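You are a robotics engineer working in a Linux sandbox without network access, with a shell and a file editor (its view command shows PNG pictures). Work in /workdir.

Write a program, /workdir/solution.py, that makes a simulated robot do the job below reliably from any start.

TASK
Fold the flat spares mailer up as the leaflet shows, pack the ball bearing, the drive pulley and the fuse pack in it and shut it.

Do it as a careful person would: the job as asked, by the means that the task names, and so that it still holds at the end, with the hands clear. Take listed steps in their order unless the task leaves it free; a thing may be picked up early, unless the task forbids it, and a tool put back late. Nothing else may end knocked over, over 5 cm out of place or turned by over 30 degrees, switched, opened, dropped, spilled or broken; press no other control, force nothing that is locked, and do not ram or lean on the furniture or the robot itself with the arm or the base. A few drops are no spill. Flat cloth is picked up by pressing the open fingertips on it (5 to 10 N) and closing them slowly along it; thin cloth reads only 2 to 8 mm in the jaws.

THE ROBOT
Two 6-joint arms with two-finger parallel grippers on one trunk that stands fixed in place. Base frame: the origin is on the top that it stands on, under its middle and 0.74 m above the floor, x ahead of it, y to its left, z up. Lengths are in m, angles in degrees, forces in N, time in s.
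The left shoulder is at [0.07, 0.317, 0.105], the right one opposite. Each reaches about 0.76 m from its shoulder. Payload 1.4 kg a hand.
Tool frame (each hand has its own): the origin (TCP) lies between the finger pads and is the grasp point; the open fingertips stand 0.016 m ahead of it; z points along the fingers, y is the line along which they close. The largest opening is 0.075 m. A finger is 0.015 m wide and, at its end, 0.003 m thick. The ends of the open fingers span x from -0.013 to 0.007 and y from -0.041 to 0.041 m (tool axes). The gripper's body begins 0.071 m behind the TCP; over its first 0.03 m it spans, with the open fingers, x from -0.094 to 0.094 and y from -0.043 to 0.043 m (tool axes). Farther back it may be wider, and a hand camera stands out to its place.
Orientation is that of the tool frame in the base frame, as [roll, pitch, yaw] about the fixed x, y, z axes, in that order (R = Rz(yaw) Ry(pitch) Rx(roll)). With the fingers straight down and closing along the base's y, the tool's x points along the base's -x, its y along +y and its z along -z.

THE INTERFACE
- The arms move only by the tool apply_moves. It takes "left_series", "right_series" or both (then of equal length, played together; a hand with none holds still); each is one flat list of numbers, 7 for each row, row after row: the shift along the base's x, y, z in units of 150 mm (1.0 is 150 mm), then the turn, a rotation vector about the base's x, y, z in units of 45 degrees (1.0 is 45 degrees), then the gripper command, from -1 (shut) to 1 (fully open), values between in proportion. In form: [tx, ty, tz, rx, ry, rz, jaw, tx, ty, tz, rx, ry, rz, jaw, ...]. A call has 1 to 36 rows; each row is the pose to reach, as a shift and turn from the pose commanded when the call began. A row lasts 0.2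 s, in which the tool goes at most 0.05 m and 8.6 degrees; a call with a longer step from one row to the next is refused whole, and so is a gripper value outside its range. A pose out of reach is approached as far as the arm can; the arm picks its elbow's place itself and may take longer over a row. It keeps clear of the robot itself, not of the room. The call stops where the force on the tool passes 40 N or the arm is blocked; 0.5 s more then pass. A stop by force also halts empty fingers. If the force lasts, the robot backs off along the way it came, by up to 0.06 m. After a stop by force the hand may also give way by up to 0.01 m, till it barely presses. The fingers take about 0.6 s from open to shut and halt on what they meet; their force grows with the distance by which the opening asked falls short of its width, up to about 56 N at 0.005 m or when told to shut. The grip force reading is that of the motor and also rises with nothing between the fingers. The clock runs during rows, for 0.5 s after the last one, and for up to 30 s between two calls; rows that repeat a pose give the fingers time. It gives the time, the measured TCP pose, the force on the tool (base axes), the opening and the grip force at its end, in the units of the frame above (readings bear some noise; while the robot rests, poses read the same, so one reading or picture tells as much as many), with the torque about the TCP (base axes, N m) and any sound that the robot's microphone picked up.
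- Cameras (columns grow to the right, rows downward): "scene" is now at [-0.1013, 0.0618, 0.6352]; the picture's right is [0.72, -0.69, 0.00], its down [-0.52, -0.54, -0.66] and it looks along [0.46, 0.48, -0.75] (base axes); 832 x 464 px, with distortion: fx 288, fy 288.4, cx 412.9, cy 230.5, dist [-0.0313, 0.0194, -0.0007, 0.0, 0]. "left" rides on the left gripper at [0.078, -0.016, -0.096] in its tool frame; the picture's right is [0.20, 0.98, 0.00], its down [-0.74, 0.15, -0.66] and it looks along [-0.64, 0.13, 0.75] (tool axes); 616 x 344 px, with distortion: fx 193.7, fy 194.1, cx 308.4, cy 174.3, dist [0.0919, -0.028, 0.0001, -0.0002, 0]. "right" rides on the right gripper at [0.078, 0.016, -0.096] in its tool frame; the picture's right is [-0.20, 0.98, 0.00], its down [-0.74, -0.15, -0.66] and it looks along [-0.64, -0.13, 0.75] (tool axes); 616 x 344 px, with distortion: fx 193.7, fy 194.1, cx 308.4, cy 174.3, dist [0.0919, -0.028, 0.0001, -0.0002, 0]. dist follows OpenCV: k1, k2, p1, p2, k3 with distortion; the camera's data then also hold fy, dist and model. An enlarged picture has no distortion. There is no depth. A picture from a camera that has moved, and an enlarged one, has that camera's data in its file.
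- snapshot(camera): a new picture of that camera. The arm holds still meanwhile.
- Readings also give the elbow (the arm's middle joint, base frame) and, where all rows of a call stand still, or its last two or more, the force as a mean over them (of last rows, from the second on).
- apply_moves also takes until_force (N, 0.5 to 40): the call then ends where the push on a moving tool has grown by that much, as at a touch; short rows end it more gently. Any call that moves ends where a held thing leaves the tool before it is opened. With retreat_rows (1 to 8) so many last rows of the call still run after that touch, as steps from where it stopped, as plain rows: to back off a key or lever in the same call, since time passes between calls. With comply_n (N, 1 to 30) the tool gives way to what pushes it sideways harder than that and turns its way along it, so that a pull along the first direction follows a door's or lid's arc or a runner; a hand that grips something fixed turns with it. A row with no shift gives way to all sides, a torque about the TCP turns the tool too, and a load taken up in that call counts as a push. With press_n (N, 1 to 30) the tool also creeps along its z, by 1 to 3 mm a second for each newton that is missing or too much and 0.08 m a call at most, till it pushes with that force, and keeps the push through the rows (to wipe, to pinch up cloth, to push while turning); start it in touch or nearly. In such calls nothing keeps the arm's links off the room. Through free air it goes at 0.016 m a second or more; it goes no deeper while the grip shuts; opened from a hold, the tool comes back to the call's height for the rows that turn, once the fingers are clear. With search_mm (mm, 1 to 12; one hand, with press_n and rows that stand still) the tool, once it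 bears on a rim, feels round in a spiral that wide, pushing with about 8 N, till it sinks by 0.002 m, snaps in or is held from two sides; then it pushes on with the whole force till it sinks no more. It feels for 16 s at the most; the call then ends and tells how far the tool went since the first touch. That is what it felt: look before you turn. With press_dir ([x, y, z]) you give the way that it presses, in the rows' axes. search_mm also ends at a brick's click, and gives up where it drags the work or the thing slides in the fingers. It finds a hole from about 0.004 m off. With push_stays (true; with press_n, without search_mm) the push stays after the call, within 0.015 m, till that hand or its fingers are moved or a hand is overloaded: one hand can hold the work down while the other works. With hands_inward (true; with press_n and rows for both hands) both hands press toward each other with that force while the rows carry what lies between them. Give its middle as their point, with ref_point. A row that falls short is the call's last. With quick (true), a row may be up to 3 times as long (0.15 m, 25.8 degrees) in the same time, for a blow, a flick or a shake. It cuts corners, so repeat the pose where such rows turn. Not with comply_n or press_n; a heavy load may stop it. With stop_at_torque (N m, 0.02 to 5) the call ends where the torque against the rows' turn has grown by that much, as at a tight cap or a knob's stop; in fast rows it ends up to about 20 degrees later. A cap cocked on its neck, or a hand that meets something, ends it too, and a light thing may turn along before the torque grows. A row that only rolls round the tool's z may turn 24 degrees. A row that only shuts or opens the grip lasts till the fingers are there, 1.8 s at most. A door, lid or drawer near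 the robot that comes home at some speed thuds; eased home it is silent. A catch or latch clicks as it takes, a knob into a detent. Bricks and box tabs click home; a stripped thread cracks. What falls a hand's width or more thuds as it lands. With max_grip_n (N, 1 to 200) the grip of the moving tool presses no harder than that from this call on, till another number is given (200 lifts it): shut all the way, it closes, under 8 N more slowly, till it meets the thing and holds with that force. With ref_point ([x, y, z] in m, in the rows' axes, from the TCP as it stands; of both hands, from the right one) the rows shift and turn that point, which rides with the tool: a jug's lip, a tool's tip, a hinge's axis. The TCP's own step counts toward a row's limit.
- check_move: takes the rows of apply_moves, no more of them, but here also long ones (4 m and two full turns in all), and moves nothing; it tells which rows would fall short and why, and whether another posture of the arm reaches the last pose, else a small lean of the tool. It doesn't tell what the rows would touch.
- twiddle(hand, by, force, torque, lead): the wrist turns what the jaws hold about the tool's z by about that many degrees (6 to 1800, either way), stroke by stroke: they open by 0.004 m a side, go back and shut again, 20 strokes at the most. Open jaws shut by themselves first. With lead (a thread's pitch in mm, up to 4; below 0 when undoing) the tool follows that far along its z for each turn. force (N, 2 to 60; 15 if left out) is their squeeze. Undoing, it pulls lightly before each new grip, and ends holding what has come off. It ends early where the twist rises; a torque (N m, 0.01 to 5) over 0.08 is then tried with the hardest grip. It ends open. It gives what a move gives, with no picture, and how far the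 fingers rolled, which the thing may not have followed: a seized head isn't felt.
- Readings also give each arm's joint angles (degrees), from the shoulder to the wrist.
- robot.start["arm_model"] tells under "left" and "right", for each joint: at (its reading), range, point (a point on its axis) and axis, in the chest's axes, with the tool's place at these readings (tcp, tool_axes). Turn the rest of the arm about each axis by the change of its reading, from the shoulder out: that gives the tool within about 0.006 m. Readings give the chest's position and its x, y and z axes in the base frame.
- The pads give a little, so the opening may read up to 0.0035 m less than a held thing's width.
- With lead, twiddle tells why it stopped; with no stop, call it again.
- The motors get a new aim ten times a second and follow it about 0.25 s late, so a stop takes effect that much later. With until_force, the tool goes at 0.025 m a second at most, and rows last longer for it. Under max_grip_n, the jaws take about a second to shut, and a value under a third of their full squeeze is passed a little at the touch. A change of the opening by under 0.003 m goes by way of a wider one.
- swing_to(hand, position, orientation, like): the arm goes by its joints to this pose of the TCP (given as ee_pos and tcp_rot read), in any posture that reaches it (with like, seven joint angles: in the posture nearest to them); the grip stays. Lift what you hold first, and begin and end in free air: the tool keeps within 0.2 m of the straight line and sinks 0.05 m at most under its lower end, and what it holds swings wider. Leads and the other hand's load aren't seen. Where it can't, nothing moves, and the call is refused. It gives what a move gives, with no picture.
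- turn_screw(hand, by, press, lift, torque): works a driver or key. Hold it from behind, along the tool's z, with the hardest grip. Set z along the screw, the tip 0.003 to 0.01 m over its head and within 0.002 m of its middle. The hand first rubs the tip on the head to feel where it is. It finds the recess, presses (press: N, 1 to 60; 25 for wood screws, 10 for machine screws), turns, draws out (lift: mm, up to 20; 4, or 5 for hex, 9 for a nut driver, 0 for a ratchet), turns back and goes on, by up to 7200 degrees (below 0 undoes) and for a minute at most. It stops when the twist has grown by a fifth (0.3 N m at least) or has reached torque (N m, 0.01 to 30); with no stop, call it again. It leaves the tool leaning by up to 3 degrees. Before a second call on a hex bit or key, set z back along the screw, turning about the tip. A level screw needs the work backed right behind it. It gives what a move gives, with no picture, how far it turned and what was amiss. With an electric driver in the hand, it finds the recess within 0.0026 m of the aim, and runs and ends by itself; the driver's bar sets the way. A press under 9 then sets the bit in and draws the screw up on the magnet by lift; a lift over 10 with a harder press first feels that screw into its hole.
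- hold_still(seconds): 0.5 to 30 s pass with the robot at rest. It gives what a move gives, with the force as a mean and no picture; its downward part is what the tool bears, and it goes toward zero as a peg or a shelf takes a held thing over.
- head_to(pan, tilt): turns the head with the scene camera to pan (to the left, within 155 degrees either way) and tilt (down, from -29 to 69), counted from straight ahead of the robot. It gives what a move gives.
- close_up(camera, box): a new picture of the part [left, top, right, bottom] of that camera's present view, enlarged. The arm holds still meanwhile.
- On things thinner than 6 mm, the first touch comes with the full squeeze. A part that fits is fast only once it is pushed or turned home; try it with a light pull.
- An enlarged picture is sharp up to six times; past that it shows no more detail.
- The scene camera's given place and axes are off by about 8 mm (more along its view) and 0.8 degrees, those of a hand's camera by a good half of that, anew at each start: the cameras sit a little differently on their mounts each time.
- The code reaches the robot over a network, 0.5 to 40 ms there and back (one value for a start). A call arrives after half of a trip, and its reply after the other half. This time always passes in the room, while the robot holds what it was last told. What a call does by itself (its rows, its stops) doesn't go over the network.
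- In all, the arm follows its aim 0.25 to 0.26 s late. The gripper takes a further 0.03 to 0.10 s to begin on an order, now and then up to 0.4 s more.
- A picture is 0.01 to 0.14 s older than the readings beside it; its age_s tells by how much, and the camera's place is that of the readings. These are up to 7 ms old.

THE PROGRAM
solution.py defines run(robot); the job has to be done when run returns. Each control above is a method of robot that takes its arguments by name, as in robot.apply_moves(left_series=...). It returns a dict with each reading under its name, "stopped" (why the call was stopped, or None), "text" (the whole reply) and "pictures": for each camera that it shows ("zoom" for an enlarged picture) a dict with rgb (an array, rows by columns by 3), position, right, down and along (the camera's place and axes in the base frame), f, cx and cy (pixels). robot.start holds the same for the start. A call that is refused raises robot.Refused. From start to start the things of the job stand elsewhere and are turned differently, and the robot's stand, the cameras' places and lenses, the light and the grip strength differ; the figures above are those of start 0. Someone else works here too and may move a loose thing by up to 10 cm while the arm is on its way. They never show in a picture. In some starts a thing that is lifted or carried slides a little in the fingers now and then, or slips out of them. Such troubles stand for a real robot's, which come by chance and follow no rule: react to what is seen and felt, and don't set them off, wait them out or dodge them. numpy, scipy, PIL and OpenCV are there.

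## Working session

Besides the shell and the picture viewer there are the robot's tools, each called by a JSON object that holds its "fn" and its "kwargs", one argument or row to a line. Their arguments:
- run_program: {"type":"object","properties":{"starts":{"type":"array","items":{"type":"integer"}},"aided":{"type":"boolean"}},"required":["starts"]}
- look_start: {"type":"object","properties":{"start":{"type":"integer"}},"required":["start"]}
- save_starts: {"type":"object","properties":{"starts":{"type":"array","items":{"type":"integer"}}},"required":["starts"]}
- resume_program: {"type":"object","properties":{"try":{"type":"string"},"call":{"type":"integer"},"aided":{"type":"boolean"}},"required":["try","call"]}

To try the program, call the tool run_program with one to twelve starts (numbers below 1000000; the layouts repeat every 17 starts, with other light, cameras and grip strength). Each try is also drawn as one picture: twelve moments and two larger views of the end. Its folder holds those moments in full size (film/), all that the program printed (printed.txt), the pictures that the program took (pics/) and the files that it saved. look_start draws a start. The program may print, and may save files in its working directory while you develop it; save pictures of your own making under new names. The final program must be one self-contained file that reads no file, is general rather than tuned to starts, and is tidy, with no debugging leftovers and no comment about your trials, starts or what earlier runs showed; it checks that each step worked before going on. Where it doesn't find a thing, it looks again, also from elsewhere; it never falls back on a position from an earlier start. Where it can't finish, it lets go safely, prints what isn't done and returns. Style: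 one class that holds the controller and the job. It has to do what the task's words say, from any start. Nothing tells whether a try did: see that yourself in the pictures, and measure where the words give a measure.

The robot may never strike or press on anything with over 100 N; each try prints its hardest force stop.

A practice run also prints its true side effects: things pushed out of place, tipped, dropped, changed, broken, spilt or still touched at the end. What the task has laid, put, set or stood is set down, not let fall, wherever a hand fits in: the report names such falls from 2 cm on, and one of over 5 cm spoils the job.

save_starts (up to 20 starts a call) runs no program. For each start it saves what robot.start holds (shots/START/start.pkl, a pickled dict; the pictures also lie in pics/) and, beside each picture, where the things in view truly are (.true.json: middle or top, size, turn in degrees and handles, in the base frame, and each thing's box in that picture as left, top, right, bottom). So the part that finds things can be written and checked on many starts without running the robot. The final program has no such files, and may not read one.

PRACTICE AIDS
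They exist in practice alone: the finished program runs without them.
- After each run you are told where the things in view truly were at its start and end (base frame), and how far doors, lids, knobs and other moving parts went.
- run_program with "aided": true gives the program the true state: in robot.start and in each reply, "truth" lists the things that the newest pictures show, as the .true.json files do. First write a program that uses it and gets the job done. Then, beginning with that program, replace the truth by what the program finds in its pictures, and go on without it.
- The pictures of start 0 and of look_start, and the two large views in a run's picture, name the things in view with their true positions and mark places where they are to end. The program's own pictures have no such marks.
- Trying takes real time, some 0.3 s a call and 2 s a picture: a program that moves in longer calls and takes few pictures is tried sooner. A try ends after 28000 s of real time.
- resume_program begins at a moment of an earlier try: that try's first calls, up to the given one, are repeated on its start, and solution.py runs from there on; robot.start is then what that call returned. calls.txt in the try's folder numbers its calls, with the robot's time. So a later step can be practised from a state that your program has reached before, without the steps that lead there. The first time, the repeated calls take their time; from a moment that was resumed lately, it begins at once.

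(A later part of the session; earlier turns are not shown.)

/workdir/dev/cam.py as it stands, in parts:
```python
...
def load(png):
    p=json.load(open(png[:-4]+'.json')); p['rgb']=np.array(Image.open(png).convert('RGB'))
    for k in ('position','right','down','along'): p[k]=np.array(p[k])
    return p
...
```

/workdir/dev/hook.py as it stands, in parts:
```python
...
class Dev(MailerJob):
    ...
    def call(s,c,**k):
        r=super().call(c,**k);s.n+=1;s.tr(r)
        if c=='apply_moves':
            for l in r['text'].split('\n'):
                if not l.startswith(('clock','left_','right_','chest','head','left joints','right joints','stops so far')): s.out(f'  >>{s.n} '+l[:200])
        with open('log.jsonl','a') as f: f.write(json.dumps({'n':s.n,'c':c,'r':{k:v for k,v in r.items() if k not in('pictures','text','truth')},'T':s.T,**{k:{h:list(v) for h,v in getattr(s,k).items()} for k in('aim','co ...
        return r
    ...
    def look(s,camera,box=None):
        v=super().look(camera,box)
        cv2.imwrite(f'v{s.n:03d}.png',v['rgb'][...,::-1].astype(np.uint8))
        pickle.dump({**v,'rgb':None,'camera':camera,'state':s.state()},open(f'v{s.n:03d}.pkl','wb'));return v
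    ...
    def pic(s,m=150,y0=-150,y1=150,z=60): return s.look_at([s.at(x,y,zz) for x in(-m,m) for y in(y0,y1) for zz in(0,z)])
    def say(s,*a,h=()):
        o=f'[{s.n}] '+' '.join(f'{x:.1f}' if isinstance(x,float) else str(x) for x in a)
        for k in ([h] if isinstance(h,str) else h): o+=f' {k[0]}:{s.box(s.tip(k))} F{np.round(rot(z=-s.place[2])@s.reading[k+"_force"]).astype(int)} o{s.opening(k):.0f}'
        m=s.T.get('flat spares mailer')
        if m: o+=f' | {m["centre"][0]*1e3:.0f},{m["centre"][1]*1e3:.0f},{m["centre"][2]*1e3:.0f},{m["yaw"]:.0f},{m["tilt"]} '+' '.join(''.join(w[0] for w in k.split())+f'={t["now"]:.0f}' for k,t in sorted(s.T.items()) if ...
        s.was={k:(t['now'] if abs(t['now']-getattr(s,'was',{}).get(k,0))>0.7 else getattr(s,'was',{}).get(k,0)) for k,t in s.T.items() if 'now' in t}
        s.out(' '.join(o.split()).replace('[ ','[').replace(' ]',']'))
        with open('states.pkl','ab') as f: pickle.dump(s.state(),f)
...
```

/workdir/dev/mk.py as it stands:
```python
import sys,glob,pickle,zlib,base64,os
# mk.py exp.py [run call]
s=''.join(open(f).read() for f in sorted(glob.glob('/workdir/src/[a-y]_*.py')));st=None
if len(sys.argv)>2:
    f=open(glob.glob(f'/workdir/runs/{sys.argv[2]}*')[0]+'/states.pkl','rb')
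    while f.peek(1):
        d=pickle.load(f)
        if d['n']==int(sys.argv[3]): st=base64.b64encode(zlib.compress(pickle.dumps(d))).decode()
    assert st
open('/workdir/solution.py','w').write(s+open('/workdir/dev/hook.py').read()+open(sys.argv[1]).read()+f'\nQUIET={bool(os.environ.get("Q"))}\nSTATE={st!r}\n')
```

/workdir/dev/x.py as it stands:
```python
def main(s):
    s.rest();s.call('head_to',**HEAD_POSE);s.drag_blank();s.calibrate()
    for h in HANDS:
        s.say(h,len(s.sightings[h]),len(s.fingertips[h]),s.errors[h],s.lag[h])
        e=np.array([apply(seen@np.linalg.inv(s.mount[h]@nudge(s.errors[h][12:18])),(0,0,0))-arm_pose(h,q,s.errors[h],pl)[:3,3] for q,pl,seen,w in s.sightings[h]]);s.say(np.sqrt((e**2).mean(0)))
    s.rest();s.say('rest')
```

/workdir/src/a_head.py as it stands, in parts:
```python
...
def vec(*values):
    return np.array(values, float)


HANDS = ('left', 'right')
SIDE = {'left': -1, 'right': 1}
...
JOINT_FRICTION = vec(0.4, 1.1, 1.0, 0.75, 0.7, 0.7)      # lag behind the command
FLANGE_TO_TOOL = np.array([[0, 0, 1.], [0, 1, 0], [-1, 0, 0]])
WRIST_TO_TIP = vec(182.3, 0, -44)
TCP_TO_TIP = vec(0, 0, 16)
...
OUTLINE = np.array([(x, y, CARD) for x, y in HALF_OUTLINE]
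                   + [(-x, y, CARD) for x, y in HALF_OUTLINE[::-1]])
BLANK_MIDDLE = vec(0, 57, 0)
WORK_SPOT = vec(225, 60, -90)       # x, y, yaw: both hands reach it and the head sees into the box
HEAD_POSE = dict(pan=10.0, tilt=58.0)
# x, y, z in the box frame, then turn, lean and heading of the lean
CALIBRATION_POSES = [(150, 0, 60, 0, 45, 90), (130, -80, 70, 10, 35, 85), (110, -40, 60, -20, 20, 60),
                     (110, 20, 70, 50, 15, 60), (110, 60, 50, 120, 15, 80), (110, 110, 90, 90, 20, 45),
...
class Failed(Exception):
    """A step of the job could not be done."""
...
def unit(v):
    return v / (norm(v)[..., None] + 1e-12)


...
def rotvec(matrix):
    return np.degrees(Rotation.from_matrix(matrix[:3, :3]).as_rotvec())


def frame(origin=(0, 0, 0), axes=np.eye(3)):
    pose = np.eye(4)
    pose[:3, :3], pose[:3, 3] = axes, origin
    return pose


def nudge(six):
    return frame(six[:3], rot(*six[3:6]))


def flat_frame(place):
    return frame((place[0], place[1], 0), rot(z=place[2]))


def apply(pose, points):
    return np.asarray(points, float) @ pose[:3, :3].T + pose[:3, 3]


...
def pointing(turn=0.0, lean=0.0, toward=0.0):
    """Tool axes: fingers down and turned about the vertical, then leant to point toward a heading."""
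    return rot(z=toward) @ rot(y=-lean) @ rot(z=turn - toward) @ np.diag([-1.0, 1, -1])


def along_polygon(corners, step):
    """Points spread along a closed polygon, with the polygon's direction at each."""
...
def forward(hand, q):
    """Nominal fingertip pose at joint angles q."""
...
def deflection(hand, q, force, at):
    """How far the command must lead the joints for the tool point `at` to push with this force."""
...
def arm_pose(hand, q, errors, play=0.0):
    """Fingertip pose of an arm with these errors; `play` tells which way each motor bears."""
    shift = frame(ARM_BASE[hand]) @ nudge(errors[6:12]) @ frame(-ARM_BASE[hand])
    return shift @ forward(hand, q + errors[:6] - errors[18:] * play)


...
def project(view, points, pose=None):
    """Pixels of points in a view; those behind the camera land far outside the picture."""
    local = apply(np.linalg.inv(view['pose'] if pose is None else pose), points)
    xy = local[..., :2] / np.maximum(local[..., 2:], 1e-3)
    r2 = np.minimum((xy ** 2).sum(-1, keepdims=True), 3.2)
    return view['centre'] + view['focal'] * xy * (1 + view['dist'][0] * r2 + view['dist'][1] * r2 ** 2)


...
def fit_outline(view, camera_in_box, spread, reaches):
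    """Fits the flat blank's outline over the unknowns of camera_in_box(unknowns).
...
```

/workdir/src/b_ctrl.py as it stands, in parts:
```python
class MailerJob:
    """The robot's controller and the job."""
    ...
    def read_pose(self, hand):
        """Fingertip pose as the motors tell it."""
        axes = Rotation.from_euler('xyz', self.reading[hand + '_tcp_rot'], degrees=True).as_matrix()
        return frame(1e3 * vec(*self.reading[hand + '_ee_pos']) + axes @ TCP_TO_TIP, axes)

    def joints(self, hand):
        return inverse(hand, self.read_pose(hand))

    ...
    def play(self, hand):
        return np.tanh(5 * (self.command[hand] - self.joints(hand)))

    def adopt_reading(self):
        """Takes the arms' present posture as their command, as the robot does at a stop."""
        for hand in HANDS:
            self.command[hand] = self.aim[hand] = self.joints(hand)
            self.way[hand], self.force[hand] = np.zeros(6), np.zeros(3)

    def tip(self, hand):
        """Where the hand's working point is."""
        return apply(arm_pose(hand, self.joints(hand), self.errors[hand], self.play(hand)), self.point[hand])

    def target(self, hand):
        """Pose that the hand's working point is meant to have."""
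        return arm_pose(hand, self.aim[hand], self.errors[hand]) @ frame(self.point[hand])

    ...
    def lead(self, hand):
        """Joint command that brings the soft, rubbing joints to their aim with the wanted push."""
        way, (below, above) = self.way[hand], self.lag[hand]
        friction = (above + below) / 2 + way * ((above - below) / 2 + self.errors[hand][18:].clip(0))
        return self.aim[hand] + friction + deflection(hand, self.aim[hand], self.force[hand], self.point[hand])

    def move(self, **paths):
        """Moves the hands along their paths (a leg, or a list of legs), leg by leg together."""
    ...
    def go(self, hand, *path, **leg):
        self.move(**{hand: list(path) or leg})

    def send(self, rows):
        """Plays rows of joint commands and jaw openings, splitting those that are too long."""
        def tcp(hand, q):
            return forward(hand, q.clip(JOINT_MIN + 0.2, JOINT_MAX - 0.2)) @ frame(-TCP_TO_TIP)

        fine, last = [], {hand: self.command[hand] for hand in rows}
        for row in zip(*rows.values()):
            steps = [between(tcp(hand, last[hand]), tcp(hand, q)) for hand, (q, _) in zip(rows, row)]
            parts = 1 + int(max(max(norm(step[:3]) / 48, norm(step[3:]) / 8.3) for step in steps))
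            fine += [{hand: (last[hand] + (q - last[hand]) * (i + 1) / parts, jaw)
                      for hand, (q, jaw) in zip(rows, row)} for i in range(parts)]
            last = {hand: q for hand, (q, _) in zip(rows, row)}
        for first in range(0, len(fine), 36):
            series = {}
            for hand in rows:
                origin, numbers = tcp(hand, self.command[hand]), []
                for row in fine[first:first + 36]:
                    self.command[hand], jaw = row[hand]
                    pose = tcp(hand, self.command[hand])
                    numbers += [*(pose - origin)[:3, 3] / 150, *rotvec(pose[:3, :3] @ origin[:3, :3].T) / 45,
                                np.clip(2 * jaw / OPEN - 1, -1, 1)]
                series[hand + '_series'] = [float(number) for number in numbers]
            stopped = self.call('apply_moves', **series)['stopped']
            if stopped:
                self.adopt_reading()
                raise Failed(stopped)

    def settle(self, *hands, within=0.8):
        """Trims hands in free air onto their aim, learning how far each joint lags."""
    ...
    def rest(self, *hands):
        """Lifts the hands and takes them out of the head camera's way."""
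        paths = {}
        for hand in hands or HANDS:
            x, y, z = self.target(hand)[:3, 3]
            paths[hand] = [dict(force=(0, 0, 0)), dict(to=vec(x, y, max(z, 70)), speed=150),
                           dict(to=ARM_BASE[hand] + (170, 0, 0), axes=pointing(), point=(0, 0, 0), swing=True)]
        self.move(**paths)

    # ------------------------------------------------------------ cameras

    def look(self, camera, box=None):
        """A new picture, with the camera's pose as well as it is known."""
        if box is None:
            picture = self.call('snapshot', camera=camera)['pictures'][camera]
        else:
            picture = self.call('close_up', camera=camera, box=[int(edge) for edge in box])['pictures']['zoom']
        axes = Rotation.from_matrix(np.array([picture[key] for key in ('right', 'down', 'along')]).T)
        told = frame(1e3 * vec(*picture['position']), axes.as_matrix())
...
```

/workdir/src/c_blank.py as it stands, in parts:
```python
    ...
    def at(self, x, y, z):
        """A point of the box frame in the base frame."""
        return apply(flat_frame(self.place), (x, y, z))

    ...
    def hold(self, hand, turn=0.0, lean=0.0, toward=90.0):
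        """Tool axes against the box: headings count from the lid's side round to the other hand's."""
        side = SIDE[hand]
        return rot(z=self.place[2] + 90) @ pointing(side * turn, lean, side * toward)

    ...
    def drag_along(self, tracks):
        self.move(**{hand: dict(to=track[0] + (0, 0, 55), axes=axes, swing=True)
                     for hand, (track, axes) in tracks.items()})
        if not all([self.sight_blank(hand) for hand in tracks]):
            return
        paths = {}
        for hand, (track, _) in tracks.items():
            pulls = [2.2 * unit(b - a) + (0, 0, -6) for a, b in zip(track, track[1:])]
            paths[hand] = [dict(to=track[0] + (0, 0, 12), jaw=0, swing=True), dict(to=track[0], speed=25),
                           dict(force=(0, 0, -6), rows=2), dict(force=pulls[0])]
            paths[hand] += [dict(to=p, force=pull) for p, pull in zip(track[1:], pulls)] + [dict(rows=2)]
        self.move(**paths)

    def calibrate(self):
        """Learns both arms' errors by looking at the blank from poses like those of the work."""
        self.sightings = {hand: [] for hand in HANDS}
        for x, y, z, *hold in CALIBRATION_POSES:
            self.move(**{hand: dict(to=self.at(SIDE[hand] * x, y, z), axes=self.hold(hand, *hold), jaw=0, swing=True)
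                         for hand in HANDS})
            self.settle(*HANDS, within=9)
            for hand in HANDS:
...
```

```bash
cd /workdir && cat > dev/env.py <<'E'
import pickle,json,time,sys,glob
exec(''.join(open(f).read() for f in sorted(glob.glob('/workdir/src/[a-y]_*.py'))))
np.set_printoptions(precision=1,suppress=True,linewidth=200)
def rd(r): return glob.glob(f'/workdir/runs/{r}*')[0]
def log(r): return [json.loads(l) for l in open(rd(r)+'/log.jsonl')]
def job(state):
    j=MailerJob.__new__(MailerJob);j.__dict__.update(state);j.say=lambda *a,**k:print(*a);return j
def view(r,n):
    v=pickle.load(open(rd(r)+f'/v{n:03d}.pkl','rb'));v['rgb']=cv2.imread(rd(r)+f'/v{n:03d}.png')[...,::-1].astype(np.float32);return v,job(v['state'])
def states(r):
    f=open(rd(r)+'/states.pkl','rb');o={}
    while f.peek(1): d=pickle.load(f);o[d['n']]=d
    return o
E
cat > dev/t.py <<'E'
from env import *
for l in log('017'):
    if l['n'] in (5,8,15,22,29,43):
        j=job({'reading':l['r']})
        for h in HANDS: print(l['n'],h,j.read_pose(h)[:3,3],j.read_pose(h)[:3,3]-forward(h,vec(*l['aim'][h]))[:3,3],l['r'][h+'_force'],vec(*l['force'][h]),vec(*l['command'][h])-j.joints(h))
S=states('017')
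for n in (11,18,67): print(S[n]['errors'])
E
python3 dev/t.py
```

```text
5 left [235.  227.4  58. ] [-1.3  1.7 -0.2] [4.3, 0.7, 2.5] [0. 0. 0.] [-0.5 -0.4  0.5 -0.7 -1.   0.5]
5 right [301.2  37.7  57.9] [-2.1  0.4 -0.3] [-5.2, -7.4, -2.4] [0. 0. 0.] [ 0.1  1.1 -1.  -0.9  0.8  0.5]
8 left [296.2 145.9   5.3] [-8.4  5.5 -4.4] [-6.5, 5.3, 3.3] [ 1.3 -1.8 -6. ] [-0.3  1.6 -0.8 -3.8  0.2 -0.5]
8 right [234.2 -43.    3.8] [ 0.3 -1.3 -1.2] [6.8, 4.0, 5.0] [-1.6 -1.5 -6. ] [ 0.7  0.7  1.8  4.  -0.9  0.1]
15 left [281.9 150.    6. ] [-17.4   7.5  -4.4] [-7.9, 2.3, 4.6] [ 2.2 -0.4 -6. ] [ 0.7  1.3 -0.6 -5.6  1.3  1.3]
15 right [217.1 -29.6   5. ] [ 4.4 -1.7  0.8] [7.1, 0.7, 6.8] [-1.9  1.1 -6. ] [0.9 0.8 1.8 1.  1.6 0.7]
22 left [278.1 156.9   5.9] [-18.8   6.   -4.1] [-9.6, 0.9, 4.8] [ 2.2 -0.2 -6. ] [ 0.8  1.5 -0.9 -5.4  1.9  1.4]
22 right [259.9 -35.7   4.7] [ 1.3 -1.1 -0.1] [7.0, 2.7, 5.8] [-2.1  0.6 -6. ] [ 1.1  0.5  2.1  1.5 -0.   0.8]
29 left [269.6 157.6   6. ] [-20.9   5.5  -3.9] [-8.9, 1.8, 4.8] [ 2.2 -0.2 -6. ] [ 0.8  1.6 -1.  -5.6  2.4  1.1]
29 right [268.4 -36.7   4.6] [-2.7 -1.2 -1.3] [6.3, 1.4, 5.9] [-2.2 -0.1 -6. ] [0.6 0.6 1.8 2.4 0.2 0.3]
43 left [280.1 156.    6.3] [-16.1   7.2  -4.2] [-8.7, 1.3, 6.0] [ 2.2 -0.4 -6. ] [ 0.7  1.5 -0.8 -5.1  1.2  1.2]
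43 right [286.2 -37.2   4.3] [-0.1 -1.   0.8] [5.5, 4.7, 7.9] [-1.7 -1.3 -6. ] [-0.1  0.4  2.8  2.4 -0.9 -0.8]
{'left': array([-0.2,  1.4, -0. ,  2. ,  1.2,  0.3, 11.1, -1.4,  2.1,  0.2,  0.3, -0.1,  0.1,  1.9,  4. ,  0. ,  0. , -0.1, -0. ,  0. ,  0. ,  0. ,  0. , -0. ]), 'right': array([ 0.2,  0. , -0.1, -0.7, -1.1, -1.1,  0.9, -0.3, -1. , -0.1, -0.1,  0. , -0.8,  4.6,  9.1, -0.2,  0. , -0.1, -0. , -0. , -0. , -0. ,  0. ,  0. ])}
{'left': array([ 0.4,  1.4,  0.2,  2.3,  1.2,  1.3, 12.5, -4.8,  1.2,  0.2, -0.2,  0.1,  0.4,  1.7,  4.3, -0.1, -0.1, -0.1,  0. ,  0. , -0. ,  0. ,  0. ,  0.1]), 'right': array([-0.2,  1.1, -0.2, -1.8, -0.6, -1.9, -3.2, -5. ,  4.2, -0.1, -0.1, -0. , -0.9,  4.9,  9. , -0.2,  0.1, -0. ,  0.1, -0. , -0. , -0. ,  0. ,  0. ])}
{'left': array([  2. ,   1.4,   1.2,   1.5,   1.1,   3.3, -10.5,  -8.6,   7.5,  -0.2,   0.2,   0.5,   0.5,   2.3,   3.9,   0.2,  -0. ,  -0. ,   0. ,  -0. ,  -0. ,   0. ,   0. ,   0. ]), 'right': array([ -1.7,  -0.9,   3.3,  -2.3,  -0.4,  -3.6, -19.9,  15.9,   6.6,   0.5,  -0.3,  -0.4,  -1.2,   4.9,   9.2,  -0.2,   0.1,  -0.1,  -0.2,   0. ,   0. ,  -0. ,   0. ,   0. ])}
```

```bash
cd /workdir && python3 - <<'E'
p='/workdir/src/c_blank.py';s=open(p).read()
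s=s.replace("""        self.move(**paths)

    def calibrate""","""        self.move(**paths)
        for _ in range(3):
            behind = {hand: (track[-1] - self.tip(hand)) * (1, 1, 0) for hand, (track, _) in tracks.items()}
            if max(map(norm, behind.values())) < 4:
                break
            self.move(**{hand: dict(to=self.target(hand)[:3, 3] + gap.clip(-15, 15)) for hand, gap in behind.items()})
        self.move(**{hand: dict(to=self.tip(hand), force=(0, 0, -3)) for hand in tracks})

    def calibrate""").replace("2.2 * unit(b - a) + (0, 0, -6)","2.8 * unit(b - a) + (0, 0, -5)").replace("force=(0, 0, -6)","force=(0, 0, -5)")
open(p,'w').write(s)
E
cat >> dev/x.py <<'E'
    for h in HANDS:
        sd=SIDE[h];s.go(h,to=s.at(sd*60,0,15),axes=s.hold(h,0,20),swing=True);s.settle(h)
        for z,F in ((15,0),(6,0),(3,3),(3,8),(3,20),(3,3),(15,0)):
            s.go(h,to=s.at(sd*60,0,z),force=(0,0,-F),speed=20,rows=2)
            v=s.look(h);g=np.linalg.inv(flat_frame(s.place))@v['pose'];x,c,m=fit_outline(v,lambda x:g@nudge(x),vec(20,20,20,6,6,6),(10,6,4,3))
            s.say(z,F,(g@nudge(x)@np.linalg.inv(s.mount[h]@nudge(s.errors[h][12:18])))[:3,3],x[3:],m,h=h)
        s.rest(h)
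E
python3 dev/mk.py dev/x.py 017 25
```

```text
(no output)
```

{"fn": "resume_program", "kwargs": {
  "try": "017_start4",
  "call": 25,
  "aided": true
}}

```text
start 4: the program ran to its end; ended at 148 s after 102 calls; force stops 0; side effects: none; picture: runs/018_start4/film.png
truly, at the start (base frame, m): flat spares mailer middle [0.258, 0.089, 0.002], turned -12.0 degrees; ball bearing middle [0.223, 0.487, 0.009], turned 112.0 degrees; flat spares mailer inside top [0.258, 0.09, 0.003], turned -12.0 degrees; drive pulley middle [0.384, -0.153, 0.009], turned -179.0 degrees; fuse pack middle [0.193, 0.609, 0.009], turned 1.0 degrees; flat spares mailer right lid wing middle [0.398, 0.248, 0.002], turned to 0.0 degrees (shut 90.0, open 0.0); flat spares mailer lid flap middle [0.312, 0.348, 0.002], turned to 0.0 degrees (shut 90.0, open 0.0); flat spares mailer lid middle [0.295, 0.266, 0.002], turned to -0.0 degrees (shut 90.0, open 0.0); flat spares mailer right back ear middle [0.39, 0.156, 0.002], turned to 0.0 degrees (shut 90.0, open 0.0); flat spares mailer back wall middle [0.277, 0.18, 0.002], turned to -0.0 degrees (shut 90.0, open 0.0); flat spares mailer left lid wing middle [0.193, 0.29, 0.002], turned to 0.0 degrees (shut 90.0, open 0.0); flat spares mailer right side middle [0.371, 0.065, 0.002], turned to 0.0 degrees (shut 90.0, open 0.0); flat spares mailer left back ear middle [0.164, 0.203, 0.002], turned to 0.0 degrees (shut 90.0, open 0.0); flat spares mailer right front ear middle [0.352, -0.028, 0.002], turned to -0.0 degrees (shut 90.0, open 0.0); flat spares mailer inner wall middle [0.228, -0.056, 0.002], turned to 0.0 degrees (shut 90.0, open 0.0); flat spares mailer left side middle [0.145, 0.112, 0.002], turned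 to 0.0 degrees (shut 90.0, open 0.0)
truly, at the end (base frame, m): flat spares mailer middle [0.233, 0.103, 0.002], turned -94.0 degrees; ball bearing middle [0.223, 0.487, 0.009], turned 112.0 degrees; flat spares mailer inside top [0.235, 0.103, 0.003], turned -94.0 degrees; drive pulley middle [0.384, -0.153, 0.009], turned -179.0 degrees; flat spares mailer left side middle [0.242, 0.219, 0.002], turned to 0.4 degrees (shut 90.0, open 0.0); flat spares mailer left back ear middle [0.334, 0.211, 0.002], turned to 0.1 degrees (shut 90.0, open 0.0); flat spares mailer left front ear middle [0.147, 0.225, 0.002], turned to 0.1 degrees (shut 90.0, open 0.0); flat spares mailer left lid wing middle [0.425, 0.194, 0.002], turned to 0.2 degrees (shut 90.0, open 0.0); flat spares mailer back wall middle [0.326, 0.096, 0.002], turned to -0.0 degrees (shut 90.0, open 0.0); flat spares mailer front wall middle [0.14, 0.11, 0.002], turned to 0.0 degrees (shut 90.0, open 0.0); flat spares mailer wall top middle [0.113, 0.112, 0.002], turned to 0.0 degrees (shut 90.0, open 0.0); flat spares mailer inner wall middle [0.086, 0.114, 0.002], turned to 0.0 degrees (shut 90.0, open 0.0); flat spares mailer lid middle [0.414, 0.09, 0.002], turned to 0.0 degrees (shut 90.0, open 0.0); flat spares mailer right side middle [0.225, -0.012, 0.002], turned to -0.0 degrees (shut 90.0, open 0.0); flat spares mailer right back ear middle [0.317, -0.019, 0.002], turned to 1.0 degrees (shut 90.0, open 0.0); flat spares mailer right front ear middle [0.13, -0.005, 0.002], turned to 0.3 degrees (shut 90.0, open 0.0)
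truly, parts that move: flat spares mailer right lid wing turns from 90 (shut) to 0 (open) degrees: 0 at the start, 0 to 0.2 on the way, 0.2 at the end; flat spares mailer lid flap turns from 90 (shut) to 0 (open) degrees: 0 at the start, 0 to 0.3 on the way, 0.3 at the end; flat spares mailer lid turns from 90 (shut) to 0 (open) degrees: -0 at the start, -0.1 to -0 on the way, 0 at the end; flat spares mailer right back ear turns from 90 (shut) to 0 (open) degrees: 0 at the start, 0 to 1 on the way, 1 at the end; flat spares mailer back wall turns from 90 (shut) to 0 (open) degrees: -0 at the start, -0 to 0.1 on the way, -0 at the end; flat spares mailer left lid wing turns from 90 (shut) to 0 (open) degrees: 0 at the start, 0 to 0.3 on the way, 0.2 at the end; flat spares mailer right side turns from 90 (shut) to 0 (open) degrees: 0 at the start, -0.1 to 0.1 on the way, -0 at the end; flat spares mailer left back ear turns from 90 (shut) to 0 (open) degrees: 0 at the start, 0 to 0.1 on the way, 0.1 at the end
[29] drag [13.6 -0.3 0.] -9.8 | 230,53,2,-80,0
[40] drag [6.1 -2.3 0.] -3.1 | 238,58,2,-87,0
  >>41 left hand out of reach, approached as far as the arm can: row 7 (row 7: the arm would meet the robot's body; short by 0.006 m and 3.0 degrees)
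[88] left 8 2 [0.1 -0.1 1.2 3. 1. 1. -4.4 -0.2 -0.4 -0.2 -0.5 0. -0.2 2.6 5.1 0.2 0. 0. 0.1 0.1 0.1 -0.1 0. 0.1] [[1.5 -3.1 -3.5 -3.8 -9.6 1.3] [2.7 5.8 5. 2.8 -1.3 3.9]] | 238,58,2,-87,0
[88] [2.3 1.4 3.5] | 238,58,2,-87,0
[88] right 8 2 [0.3 0.4 -0.3 -0.5 -0.3 -1.1 -21. -0.8 -1.7 0.1 -0.4 0.1 0.4 5.1 10. -0.3 -0.1 -0.1 -0. 0. 0.1 -0. 0. -0.] [[2.5 -0.6 -4.5 -2.8 0.8 0.2] [4.4 7.2 2.5 3.8 7.2 3.2]] | 238,58,2,-87,0
[88] [2.3 1.8 3.4] | 238,58,2,-87,0
[89] rest | 238,58,2,-87,0
[95] 15 0 [-75.8 -17.7 26.1] [0.2 -0.9 -0.6] 85 l:[-73.1 -16.4 30.8] F[5 4 0] o0 | 238,58,2,-87,0
[97] 6 0 [-81.3 -27.3 0.8] [0.1 -1.2 -0.6] 77 l:[-78.7 -27.7 5.] F[0 1 10] o0 | 238,58,2,-87,0
[99] 3 3 [-81. -27.2 1.7] [0.1 -1. -0.9] 80 l:[-78.6 -28.6 4.4] F[-1 3 16] o0 | 238,58,2,-87,0
[101] 3 8 [-81.1 -27.2 1.7] [-0.1 -1.3 -1.1] 81 l:[-79.9 -30.6 2.9] F[-3 5 21] o0 | 238,58,2,-87,0
[103] 3 20 [-81.2 -27.2 0.8] [-0.7 -2.1 -1.5] 80 l:[-81. -33.2 -0.4] F[-1 9 34] o0 | 238,58,2,-87,0
[105] 3 3 [-80.9 -27. 1.2] [0.2 -1.1 -1.1] 79 l:[-78.2 -28.7 4.1] F[-4 4 16] o0 | 238,58,2,-87,0
[107] 15 0 [-62. 3.8 64.6] [-0.2 0.5 -0.3] 88 l:[-60.5 4.1 65.7] F[-1 0 -3] o0 | 238,58,2,-87,0
[114] 15 0 [116.6 7.8 11.1] [1.9 4.6 -5.6] 67 r:[71.2 -7.4 14.6] F[-4 4 1] o0 | 233,103,2,-94,0
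[116] 6 0 [120. -2.4 3.3] [0.8 3.4 -4.8] 53 r:[72.9 -12.8 2.8] F[5 -1 15] o0 | 233,103,2,-94,0
[118] 3 3 [119. 1. 1.1] [1.5 4.1 -4.8] 54 r:[73.2 -12.5 2.1] F[5 0 20] o0 | 233,103,2,-94,0
[120] 3 8 [119.1 -1.8 2.2] [1. 4. -4.4] 54 r:[73.8 -12.9 0.5] F[4 0 24] o0 | 233,103,2,-94,0
[122] 3 20 [119.2 0.3 1.] [1. 5. -4.] 55 r:[76.7 -14.9 -4.3] F[3 4 38] o0 | 233,103,2,-94,0
[124] 3 3 [119.2 3.2 -0.2] [1.8 4.4 -4.9] 56 r:[73.4 -12.7 2.2] F[3 4 21] o0 | 233,103,2,-94,0 rbe=1
[126] 15 0 [117.9 2.8 30.3] [0.9 3.6 -4.9] 69 r:[72.1 -9.1 33.2] F[1 1 -4] o0 | 233,103,2,-94,0
[127] end t= 147.8 | 233,103,2,-94,0
```

```bash
cd /workdir && cat > dev/t.py <<'E'
from env import *
for l in log('018'):
    if 36<l['n']<62 and l['c']=='apply_moves':
        j=job({'reading':l['r']});o=f"{l['n']} {l['r']['clock']}"
        for h in HANDS: o+=f" {j.read_pose(h)[:3,3]-forward(h,vec(*l['command'][h]))[:3,3]} {vec(*l['command'][h])-j.joints(h)}"
        print(' '.join(o.split()))
        if l['n']==41: print(l['command'],[j.read_pose(h)[:3,3] for h in HANDS])
E
python3 dev/t.py; grep -E '^ ?4[01]\b' runs/018_start4/calls.txt | cut -c1-400; ls runs/018_start4/film
```

```text
37 55.9 [ 4. -4.6 5.5] [ 0.4 -0.1 1.4 -0.6 0.1 0.8] [2.1 6.8 6.4] [ 0.5 -0.3 1.6 -0.7 -2.2 0.7]
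38 59.2 [ 7.4 -4.5 -0.1] [ 0.5 -1. 0.7 0.9 0.9 0.4] [ 7. 3.7 -0.8] [-0.4 -1.1 0.8 0.8 -0.6 -0.8]
41 61.9 [ 1. 26.1 4.4] [ 4. 1.7 6.7 -5.2 -14.5 4.8] [ 18.6 -45.9 -3. ] [ 4.6 1.8 4.7 -10.4 12. 6. ]
{'left': [13.757863321077346, -12.52064211105952, 140.78563321088413, 58.84299725296725, -46.22487903533049, 14.121244828745366], 'right': [20.899182672735165, -4.223048202128492, 135.0702615523464, 36.049757602869434, 44.061808922212734, 25.58037242349725]} [array([211.2, 235. ,  61.5]), array([ 243.3, -132.6,   54.6])]
42 62.9 [ 3. 23.8 6.8] [ 4.5 1.8 7.2 -5.4 -14. 4.9] [ 22.5 -40.2 0.3] [ 4.6 2. 4.8 -9.3 10.6 5.6]
43 63.8 [ 2.8 23.6 8.3] [ 5. 2. 7.7 -5.9 -14.5 5.4] [ 22. -40.7 -0.1] [ 4.9 2.2 4.5 -9.5 10.5 5.6]
44 64.7 [ 2.6 23.5 9.7] [ 5.4 2.2 8.2 -6.4 -15. 5.8] [ 23.6 -40.6 0.8] [ 5.2 2.1 4.9 -9.9 10.2 6. ]
47 66.8 [ 6.4 20. 12. ] [ 8.2 -5. 8.5 -5.2 -13.8 4.7] [ 23.1 -32.9 2.5] [ 4.7 1.7 3. -7.3 7. 5.5]
48 67.8 [ 1.4 25.1 9.6] [ 8.8 -3.7 8.5 -6.7 -16.7 6.5] [ 21.6 -40.1 2.3] [ 4. 3.5 3. -9.8 9.8 4.6]
49 68.7 [ 1.9 24.4 9.3] [ 9. -3.7 8.5 -6.4 -16.7 6.6] [ 22. -39.9 2. ] [ 4.3 3.4 3. -9.9 9.4 5.1]
50 69.6 [ 1.9 24.2 9.5] [ 9.2 -3.6 8.5 -6.4 -16.8 6.7] [ 20.7 -39.8 1.4] [ 3.7 3.5 3. -10.2 9.8 4.7]
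53 72.5 [-6.3 24.2 4.3] [ -0.6 -11.4 10.5 -13.6 -4.9 -3.6] [ 15.8 -40.2 -3.1] [ 4. -1.5 3. -8.5 5.8 3.9]
54 73.6 [ 3.1 24.5 9.6] [ -0.5 -13.3 12.4 -13.5 -6.6 -3.7] [ 20.4 -40.3 -1.1] [ 4. -2.5 5.2 -11. 7.1 3.8]
55 74.5 [ 2.3 23.9 8.7] [ -0.7 -13.1 12.1 -13.2 -6.1 -4.3] [ 20.7 -39.8 -1.7] [ 4. -3.1 5.7 -11.4 7.1 3.7]
56 75.4 [ 2.7 24.6 9.2] [ -0.7 -12.9 12.2 -13.4 -6.3 -4.7] [ 20.9 -39.2 -1.5] [ 4.1 -2.8 5.5 -11.2 6.9 3.7]
59 79.6 [-2. 27.3 5.5] [ 5.8 1.7 -0.2 -4. -15.8 5.7] [ 15.1 -42.8 -2.5] [ 1.9 8.6 -10.3 5.4 8.6 0.6]
60 80.8 [ 9.3 18.3 13.6] [ 7.5 2.2 1.4 -2.6 -16.4 6.2] [ 18.9 -38. -1.5] [ 1.5 7.5 -8.5 5.2 9.4 1.8]
61 81.9 [-1.7 27.5 6.1] [ 6.5 2.3 -0. -3.8 -17. 5.7] [ 22.7 -38.3 -0.4] [ 2.2 8.1 -9. 5.7 9.3 0.2]
40 59.8 s close_up
41 61.9 s apply_moves
00_0s.png
01_14s.png
02_26s.png
03_45s.png
04_59s.png
05_65s.png
06_75s.png
07_87s.png
08_99s.png
09_120s.png
10_134s.png
11_148s.png
```

```bash
cd /workdir && cat > dev/t.py <<'E'
from env import *
np.set_printoptions(precision=2)
for h in HANDS:
    A=[];B=[]
    for l in log('017'):
        if l['c']!='apply_moves': continue
        j=job({'reading':l['r']});q=j.joints(h);T=lambda q:forward(h,q)@frame(-TCP_TO_TIP);P=T(q)
        J=np.array([np.append((T(q+.01*a)-P)[:3,3]/1e3,np.radians(rotvec(T(q+.01*a)[:3,:3]@P[:3,:3].T)))/np.radians(.01) for a in np.eye(6)])
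        A.append(vec(*l['command'][h])-q);B.append(-J@np.append(l['r'][h+'_force'],l['r'][h+'_moment']))
    A,B=np.array(A),np.array(B)
    for i in range(6):
        c=np.polyfit(A[:,i],B[:,i],1);print(h,i,'K %.1f off %.2f rms deg %.2f'%(np.degrees(c[0]),c[1]/c[0],np.std(np.polyval(c,A[:,i])-B[:,i])/c[0]))
E
python3 dev/t.py; grep -h STOP runs/0*/printed.txt | sort | uniq -c | sort -rn | head -5; grep -h '>>' runs/0*/printed.txt | cut -c1-330 | sort | uniq | head
```

```text
left 0 K 47.4 off 0.08 rms deg 0.32
left 1 K 3.7 off 6.55 rms deg 2.87
left 2 K 104.2 off -0.17 rms deg 0.31
left 3 K 32.2 off 1.09 rms deg 0.51
left 4 K 17.1 off 0.26 rms deg 0.43
left 5 K 9.4 off 0.14 rms deg 0.31
right 0 K 38.2 off 0.09 rms deg 0.60
right 1 K -3.1 off -11.85 rms deg -26.69
right 2 K 110.4 off -0.14 rms deg 0.28
right 3 K 51.1 off -0.33 rms deg 0.91
right 4 K 18.7 off -0.01 rms deg 0.52
right 5 K 12.7 off 0.11 rms deg 0.38
      3   STOP stopped in row 4 (left hand): the force on the tool passed its limit at 40 N (the readings are from after the stop); the commanded pose is now the measured one
      3   STOP stopped in row 12 (left hand): the force on the tool changed by as much as was asked; the 
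      2   STOP stopped in row 13 (left hand): the force on the tool changed by as much as was asked; the 
      1   STOP stopped in row 6 (right hand): the force on the tool passed its limit at 40 N (the readings are from after the stop); the commanded pose is now the measured one
      1   STOP stopped in row 5 (right hand): the force on the tool passed its limit at 40 N (the reading
  >> stopped in row 4 (left hand): the force on the tool passed its limit at 40 N (the readings are from after the stop); the commanded pose is now the measured one
  >> stopped in row 6 (right hand): the force on the tool passed its limit at 40 N (the readings are from after the stop); the commanded pose is now the measured one
  >> stops so far: 1, the hardest at 40 N
  >> stops so far: 2, the hardest at 40 N
  >> stops so far: 3, the hardest at 40 N
  >>41 left hand out of reach, approached as far as the arm can: row 7 (row 7: the arm would meet the robot's body; short by 0.006 m and 3.0 degrees)
```

```bash
cd /workdir
python3 - <<'E'
p='/workdir/src/b_ctrl.py';s=open(p).read()
s=s.replace("""            stopped = self.call('apply_moves', **series)['stopped']
            if stopped:
                self.adopt_reading()
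                raise Failed(stopped)
""","""            reply = self.call('apply_moves', **series)
            if reply['stopped'] or 'out of reach' in reply['text']:
                self.adopt_reading()
                raise Failed(reply['stopped'] or 'a hand fell short of its path')
""")
s=s.replace("""            self.way[hand], self.force[hand] = np.zeros(6), np.zeros(3)
""","""            self.way[hand], self.force[hand] = np.zeros(6), np.zeros(3)
        self.adrift = set(HANDS)
""")
s=s.replace("""axes=pointing(), point=(0, 0, 0), swing=True)]
        self.move(**paths)
""","""axes=pointing(), point=(0, 0, 0), swing=True)]
        self.move(**paths)
        for hand in sorted(self.adrift & set(paths)):
            self.anchor(hand)

    def anchor(self, hand):
        \"\"\"Rows count from the robot's own command; an absolute move makes that known again.\"\"\"
        tcp = forward(hand, self.command[hand]) @ frame(-TCP_TO_TIP)
        self.call('swing_to', hand=hand, position=(tcp[:3, 3] / 1e3).tolist(),
                  orientation=Rotation.from_matrix(tcp[:3, :3]).as_euler('xyz', degrees=True).tolist())
        self.adrift.discard(hand)
""")
s=s.replace("""        return apply(arm_pose(hand, self.joints(hand), self.errors[hand], self.play(hand)), self.point[hand])""",
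"""        q = self.joints(hand) - LINK_FLEX * self.bend(hand)
        return apply(arm_pose(hand, q, self.errors[hand], self.play(hand)), self.point[hand])

    def bend(self, hand):
        return deflection(hand, self.aim[hand], self.force[hand], self.point[hand])""")
s=s.replace("friction + deflection(hand, self.aim[hand], self.force[hand], self.point[hand])","friction + (1 + LINK_FLEX) * self.bend(hand)")
s=s.replace("ARM_BASE[hand] + (170, 0, 0)","ARM_BASE[hand] + (185, 0, 0)")
open(p,'w').write(s)
p='/workdir/src/a_head.py';s=open(p).read()
s=s.replace("FLANGE_TO_TOOL =","LINK_FLEX = 0.22                                        # give beyond the motors, as a share of theirs\nFLANGE_TO_TOOL =",1)
s=s.replace("vec(225, 60, -90) ","vec(245, 40, -90) ").replace("[(150, 0, 60, 0, 45, 90), (130, -80, 70, 10, 35, 85), (110, -40, 60, -20, 20, 60)","[(150, 40, 60, 0, 45, 90), (110, -10, 70, 0, 30, 85), (100, -40, 60, -20, 15, 60)")
open(p,'w').write(s)
E
sed -i 's/^    s.rest();s.say(.rest.)/    s.rest();s.say("rest");print(s.call("check_move",left_series=[-1,0,0,0,0,0,0,0,0,0,0,0,0,0,0,-3.7,0,0,0,0,0]));print(s.call("check_move",left_series=[0.1,0,0,0,0,0,0]))/' dev/x.py; python3 dev/mk.py dev/x.py
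```

```text
(no output)
```

{"fn": "run_program", "kwargs": {
  "starts": [4],
  "aided": true
}}

```text
start 4: the program ran to its end; ended at 129 s after 111 calls; force stops 0; side effects: none; picture: runs/019_start4/film.png
truly, at the start (base frame, m): flat spares mailer middle [0.258, 0.089, 0.002], turned -12.0 degrees; ball bearing middle [0.223, 0.487, 0.009], turned 112.0 degrees; flat spares mailer inside top [0.258, 0.09, 0.003], turned -12.0 degrees; drive pulley middle [0.384, -0.153, 0.009], turned -179.0 degrees; fuse pack middle [0.193, 0.609, 0.009], turned 1.0 degrees; flat spares mailer right lid wing middle [0.398, 0.248, 0.002], turned to 0.0 degrees (shut 90.0, open 0.0); flat spares mailer lid flap middle [0.312, 0.348, 0.002], turned to 0.0 degrees (shut 90.0, open 0.0); flat spares mailer lid middle [0.295, 0.266, 0.002], turned to -0.0 degrees (shut 90.0, open 0.0); flat spares mailer right back ear middle [0.39, 0.156, 0.002], turned to 0.0 degrees (shut 90.0, open 0.0); flat spares mailer back wall middle [0.277, 0.18, 0.002], turned to -0.0 degrees (shut 90.0, open 0.0); flat spares mailer left lid wing middle [0.193, 0.29, 0.002], turned to 0.0 degrees (shut 90.0, open 0.0); flat spares mailer right side middle [0.371, 0.065, 0.002], turned to 0.0 degrees (shut 90.0, open 0.0); flat spares mailer left back ear middle [0.164, 0.203, 0.002], turned to 0.0 degrees (shut 90.0, open 0.0); flat spares mailer right front ear middle [0.352, -0.028, 0.002], turned to -0.0 degrees (shut 90.0, open 0.0); flat spares mailer inner wall middle [0.228, -0.056, 0.002], turned to 0.0 degrees (shut 90.0, open 0.0); flat spares mailer left side middle [0.145, 0.112, 0.002], turned to 0.0 degrees (shut 90.0, open 0.0)
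truly, at the end (base frame, m): flat spares mailer middle [0.262, 0.037, 0.002], turned -87.0 degrees; ball bearing middle [0.223, 0.487, 0.009], turned 112.0 degrees; flat spares mailer inside top [0.263, 0.037, 0.003], turned -87.0 degrees; drive pulley middle [0.391, -0.169, 0.009], turned -171.0 degrees; flat spares mailer left side middle [0.256, 0.152, 0.002], turned to 0.1 degrees (shut 90.0, open 0.0); flat spares mailer left back ear middle [0.349, 0.156, 0.002], turned to 0.1 degrees (shut 90.0, open 0.0); flat spares mailer left front ear middle [0.161, 0.148, 0.002], turned to 0.1 degrees (shut 90.0, open 0.0); flat spares mailer right side middle [0.267, -0.079, 0.002], turned to 0.1 degrees (shut 90.0, open 0.0); flat spares mailer left lid wing middle [0.441, 0.15, 0.002], turned to 0.4 degrees (shut 90.0, open 0.0); flat spares mailer right front ear middle [0.172, -0.083, 0.002], turned to 0.5 degrees (shut 90.0, open 0.0); flat spares mailer right back ear middle [0.36, -0.074, 0.002], turned to 0.2 degrees (shut 90.0, open 0.0); flat spares mailer back wall middle [0.355, 0.041, 0.002], turned to 0.0 degrees (shut 90.0, open 0.0); flat spares mailer front wall middle [0.168, 0.032, 0.002], turned to 0.0 degrees (shut 90.0, open 0.0); flat spares mailer wall top middle [0.141, 0.031, 0.002], turned to 0.2 degrees (shut 90.0, open 0.0); flat spares mailer right lid wing middle [0.45, -0.06, 0.002], turned to 0.3 degrees (shut 90.0, open 0.0); flat spares mailer lid middle [0.443, 0.045, 0.002], turned to -0.1 degrees (shut 90.0, open 0.0)
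truly, parts that move: flat spares mailer right lid wing turns from 90 (shut) to 0 (open) degrees: 0 at the start, 0 to 0.3 on the way, 0.3 at the end; flat spares mailer lid flap turns from 90 (shut) to 0 (open) degrees: 0 at the start, 0 to 0.5 on the way, 0.5 at the end; flat spares mailer lid turns from 90 (shut) to 0 (open) degrees: -0 at the start, -0.1 to -0 on the way, -0.1 at the end; flat spares mailer right back ear turns from 90 (shut) to 0 (open) degrees: 0 at the start, 0 to 0.2 on the way, 0.2 at the end; flat spares mailer back wall turns from 90 (shut) to 0 (open) degrees: -0 at the start, -0.1 to 0.1 on the way, 0 at the end; flat spares mailer left lid wing turns from 90 (shut) to 0 (open) degrees: 0 at the start, 0 to 0.4 on the way, 0.4 at the end; flat spares mailer right side turns from 90 (shut) to 0 (open) degrees: 0 at the start, 0 to 0.2 on the way, 0.1 at the end; flat spares mailer left back ear turns from 90 (shut) to 0 (open) degrees: 0 at the start, 0 to 0.1 on the way, 0.1 at the end
 [0.36, -0.074, 0.002], 'handles': [[0.38, -0.069, 0.002]], 'moves': 'turns', 'axis': [0.05, -1.0, 0.0], 'pivot': [0.333, -0.076, 0.002], 'now': 0.2, 'shut_open': [90.0, 0.0]}, {'name': 'flat spares mailer back wall', 'centre': [0.355, 0.041, 0.002], 'moves': 'turns', 'axis': [0.05, -1.0, 0.0], 'pivot': [0.331, 0.04, 0.002], 'now': 0.0, 'shut_open': [90.0, 0.0]}, {'name': 'flat spares mailer front wall', 'centre': [0.169, 0.032, 0.002], 'moves': 'turns', 'axis': [-0.05, 1.0, 0.0], 'pivot': [0.193, 0.034, 0.002], 'now': 0.0, 'shut_open': [90.0, 0.0]}, {'name': 'flat spares mailer wall top', 'centre': [0.141, 0.031, 0.002], 'moves': 'turns', 'axis': [-0.05, 1.0, 0.0], 'pivot': [0.145, 0.031, 0.002], 'now': 0.2, 'shut_open': [90.0, 0.0]}, {'name': 'flat spares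 mailer right lid wing', 'centre': [0.451, -0.06, 0.002], 'handles': [[0.462, -0.073, 0.002]], 'moves': 'turns', 'axis': [-1.0, -0.05, 0.0], 'pivot': [0.447, -0.042, 0.002], 'now': 0.3, 'shut_open': [90.0, 0.0]}, {'name': 'flat spares mailer lid', 'centre': [0.443, 0.045, 0.002], 'moves': 'turns', 'axis': [0.05, -1.0, 0.0], 'pivot': [0.379, 0.042, 0.002], 'now': -0.1, 'shut_open': [90.0, 0.0]}], 'pictures': {}}
[79] 15 0 [-65.4 -4.8 8.7] [0.2 -1.3 -1.] 75 l:[-61.2 -0.7 14.2] F[4 5 -1] o0 | 262,37,2,-87,0
[81] 6 0 [-64.8 -3.4 1.4] [0.1 -1.1 -0.9] 73 l:[-61.2 0.6 6.] F[1 0 3] o0 | 262,37,2,-87,0
[83] 3 3 [-64.7 -2.2 -0.] [0.2 -1.2 -0.8] 72 l:[-60.7 2.1 5.] F[1 1 9] o0 | 262,37,2,-87,0
[85] 3 8 [-64.8 -2.3 -0.] [0.2 -1.2 -1.] 72 l:[-58. 2.5 6.4] F[2 0 14] o0 | 262,37,2,-87,0
[87] 3 20 [-65. -2.4 -0.1] [-0.6 -2.1 -1.5] 72 l:[-54.4 0.5 8.4] F[2 1 26] o0 | 262,37,2,-87,0
[89] 3 3 [-64.4 -2.1 0.2] [0.1 -1.1 -0.9] 72 l:[-59.8 1.2 4.7] F[0 2 10] o0 | 262,37,2,-87,0
[91] 15 0 [-65.3 -0. 10.6] [0. -0.9 -0.8] 73 l:[-62.8 2.6 14.1] F[0 0 -3] o0 | 262,37,2,-87,0
[98] 15 0 [61.1 -1.3 14.2] [0.1 0.9 0.5] 75 r:[58.3 0.5 17.1] F[-4 6 -1] o0 | 262,37,2,-87,0
[100] 6 0 [63.5 -2.7 5.1] [0.1 0.8 0.5] 72 r:[61.1 -1.1 7.3] F[0 0 3] o0 | 262,37,2,-87,0
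[102] 3 3 [63.8 -2.5 2.] [0.3 0.7 0.6] 71 r:[60.7 -0.4 5.1] F[0 1 7] o0 | 262,37,2,-87,0
[104] 3 8 [64.3 -3. 0.8] [0.6 1. 1.2] 72 r:[59.5 0.6 6.6] F[0 1 14] o0 | 262,37,2,-87,0
[106] 3 20 [64.2 -3.1 0.8] [0.2 1.8 1.8] 72 r:[56.5 -0. 8.] F[1 -2 26] o0 | 262,37,2,-87,0
[108] 3 3 [63.9 -2.8 1.3] [0.3 0.8 1.] 72 r:[60.2 -1.1 4.6] F[3 -2 8] o0 | 262,37,2,-87,0
[110] 15 0 [61.6 0.5 14.] [-0. 0.8 0.6] 73 r:[59.2 1.2 15.8] F[0 0 -4] o0 | 262,37,2,-87,0
[111] end t= 129.2 | 262,37,2,-87,0
```

```bash
cd /workdir && head -9 runs/019_start4/say.txt; grep '^{' runs/019_start4/printed.txt | sed "s/'truth'.*//" | cut -c1-700; cat > dev/t.py <<'E'
from env import *
ims=[]
for f in sorted(glob.glob(rd('019')+'/v*.pkl')):
    n=int(f[-7:-4]);v,j=view('019',n)
    if v['camera']!='left' or n<30 or n>80: continue
    h='left';g=np.linalg.inv(flat_frame(j.place))@v['pose'];x,c,m=fit_outline(v,lambda x:g@nudge(x),vec(20,20,20,6,6,6),(10,6,4,3))
    print(n,x,m,np.sqrt(np.diag(c)))
    im=v['rgb'].astype(np.uint8).copy()
    for u in project(v,along_polygon(OUTLINE,5)[0],g@nudge(x)): cv2.circle(im,tuple((u.clip(-99,999)*16).astype(int)),12,(255,0,0),-1,cv2.LINE_AA,4)
    ims.append(im)
cv2.imwrite('view/a.png',np.vstack([np.hstack(ims[i:i+3]) for i in (0,3,6)])[...,::-1])
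E
python3 dev/t.py
```

```text
[6] drag [29.8 -102.8 0.] -78.4 | 258,89,2,-12,0
[15] drag [1.2 -17.8 0.] -77.1 | 283,0,2,-13,0
[26] drag [3.1 -22. 0.] -64.3 | 269,12,2,-26,0
[36] drag [7.6 3.2 0.] -17.7 | 254,26,2,-72,0
[46] drag [2.7 0.4 0.] -3.0 | 262,37,2,-87,0
[70] left 8 2 [-0.2 -0.3 0.3 4.1 0.9 0.5 -4.3 0.3 -5.7 0.1 -0.6 -0. 0.1 2.9 5.4 0.3 -0. -0. 0.1 0.1 0.1 0.1 0.1 0.1] [[-0.4 -1. -0.9 -0.6 -1.2 -1.] [0.3 1. 0.8 0.4 0.8 0.8]] | 262,37,2,-87,0
[70] [2.7 2.3 5.] | 262,37,2,-87,0
[70] right 7 2 [0.8 0. 0. -0.4 -0.4 -0.8 -18.2 -3.7 -5. 0.3 -0.8 0.2 -0.9 4.9 10.1 -0.1 -0.1 -0.2 0.2 0.1 0.1 0. -0.1 -0.2] [[-0.4 -1.1 -1.1 -0.8 -0.7 -1.] [0.6 1.1 0.7 0.5 1.1 1.1]] | 262,37,2,-87,0
[70] [2.9 2.6 5.1] | 262,37,2,-87,0
{'stopped': None, 'text': "left hand would fall short: row 1, 3 (row 1: the arm would meet the robot's body; short by 0.023 m and 0.0 degrees; no clear posture reaches the last pose from here)", 'left hand would fall short': "row 1, 3 (row 1: the arm would meet the robot's body; short by 0.023 m and 0.0 degrees; no clear posture reaches the last pose from here)", 
{'stopped': None, 'text': 'every row is in reach', 'every row is in reach': '', 
38 [ -6.3 -13.9 -11.2  -0.   -0.3  -0.4] 113 [1.2 1.1 1.1 0.2 0.3 0.1]
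48 [ 12.6 -15.5  -4.9   1.   -1.   -0.8] 65 [ 6.6  6.1 11.5  0.7  1.3  1.1]
51 [ 7.8 -0.7 -1.1 -0.3 -0.2 -0.5] 79 [8.  3.7 5.8 0.4 1.2 1.1]
54 [-0.6  1.4  1.8  0.3 -0.   0.1] 72 [2.3 1.5 1.  0.3 0.4 0.2]
57 [-2.7 -1.1 -0.1  0.   0.5 -0.1] 117 [1.7 1.  1.3 0.2 0.3 0.1]
60 [-2.1  4.3  0.5  1.   0.2  0.1] 143 [0.5 0.6 0.3 0.1 0.1 0.1]
63 [-2.7  1.2 -2.6  0.1  0.4  0.1] 107 [1.8 2.9 2.4 0.4 0.4 0.3]
66 [-6.7  3.7 -7.4  0.4  1.3  0.6] 87 [4.9 3.9 3.9 0.4 0.7 0.5]
69 [ -5.3   1.7 -10.3  -0.7   1.3   0.6] 51 [3.3 2.6 4.9 0.6 0.8 0.4]
79 [ 9.8 -4.1  1.1  0.2 -1.3 -1. ] 75 [5.9 2.3 1.4 0.2 1.  0.7]
```

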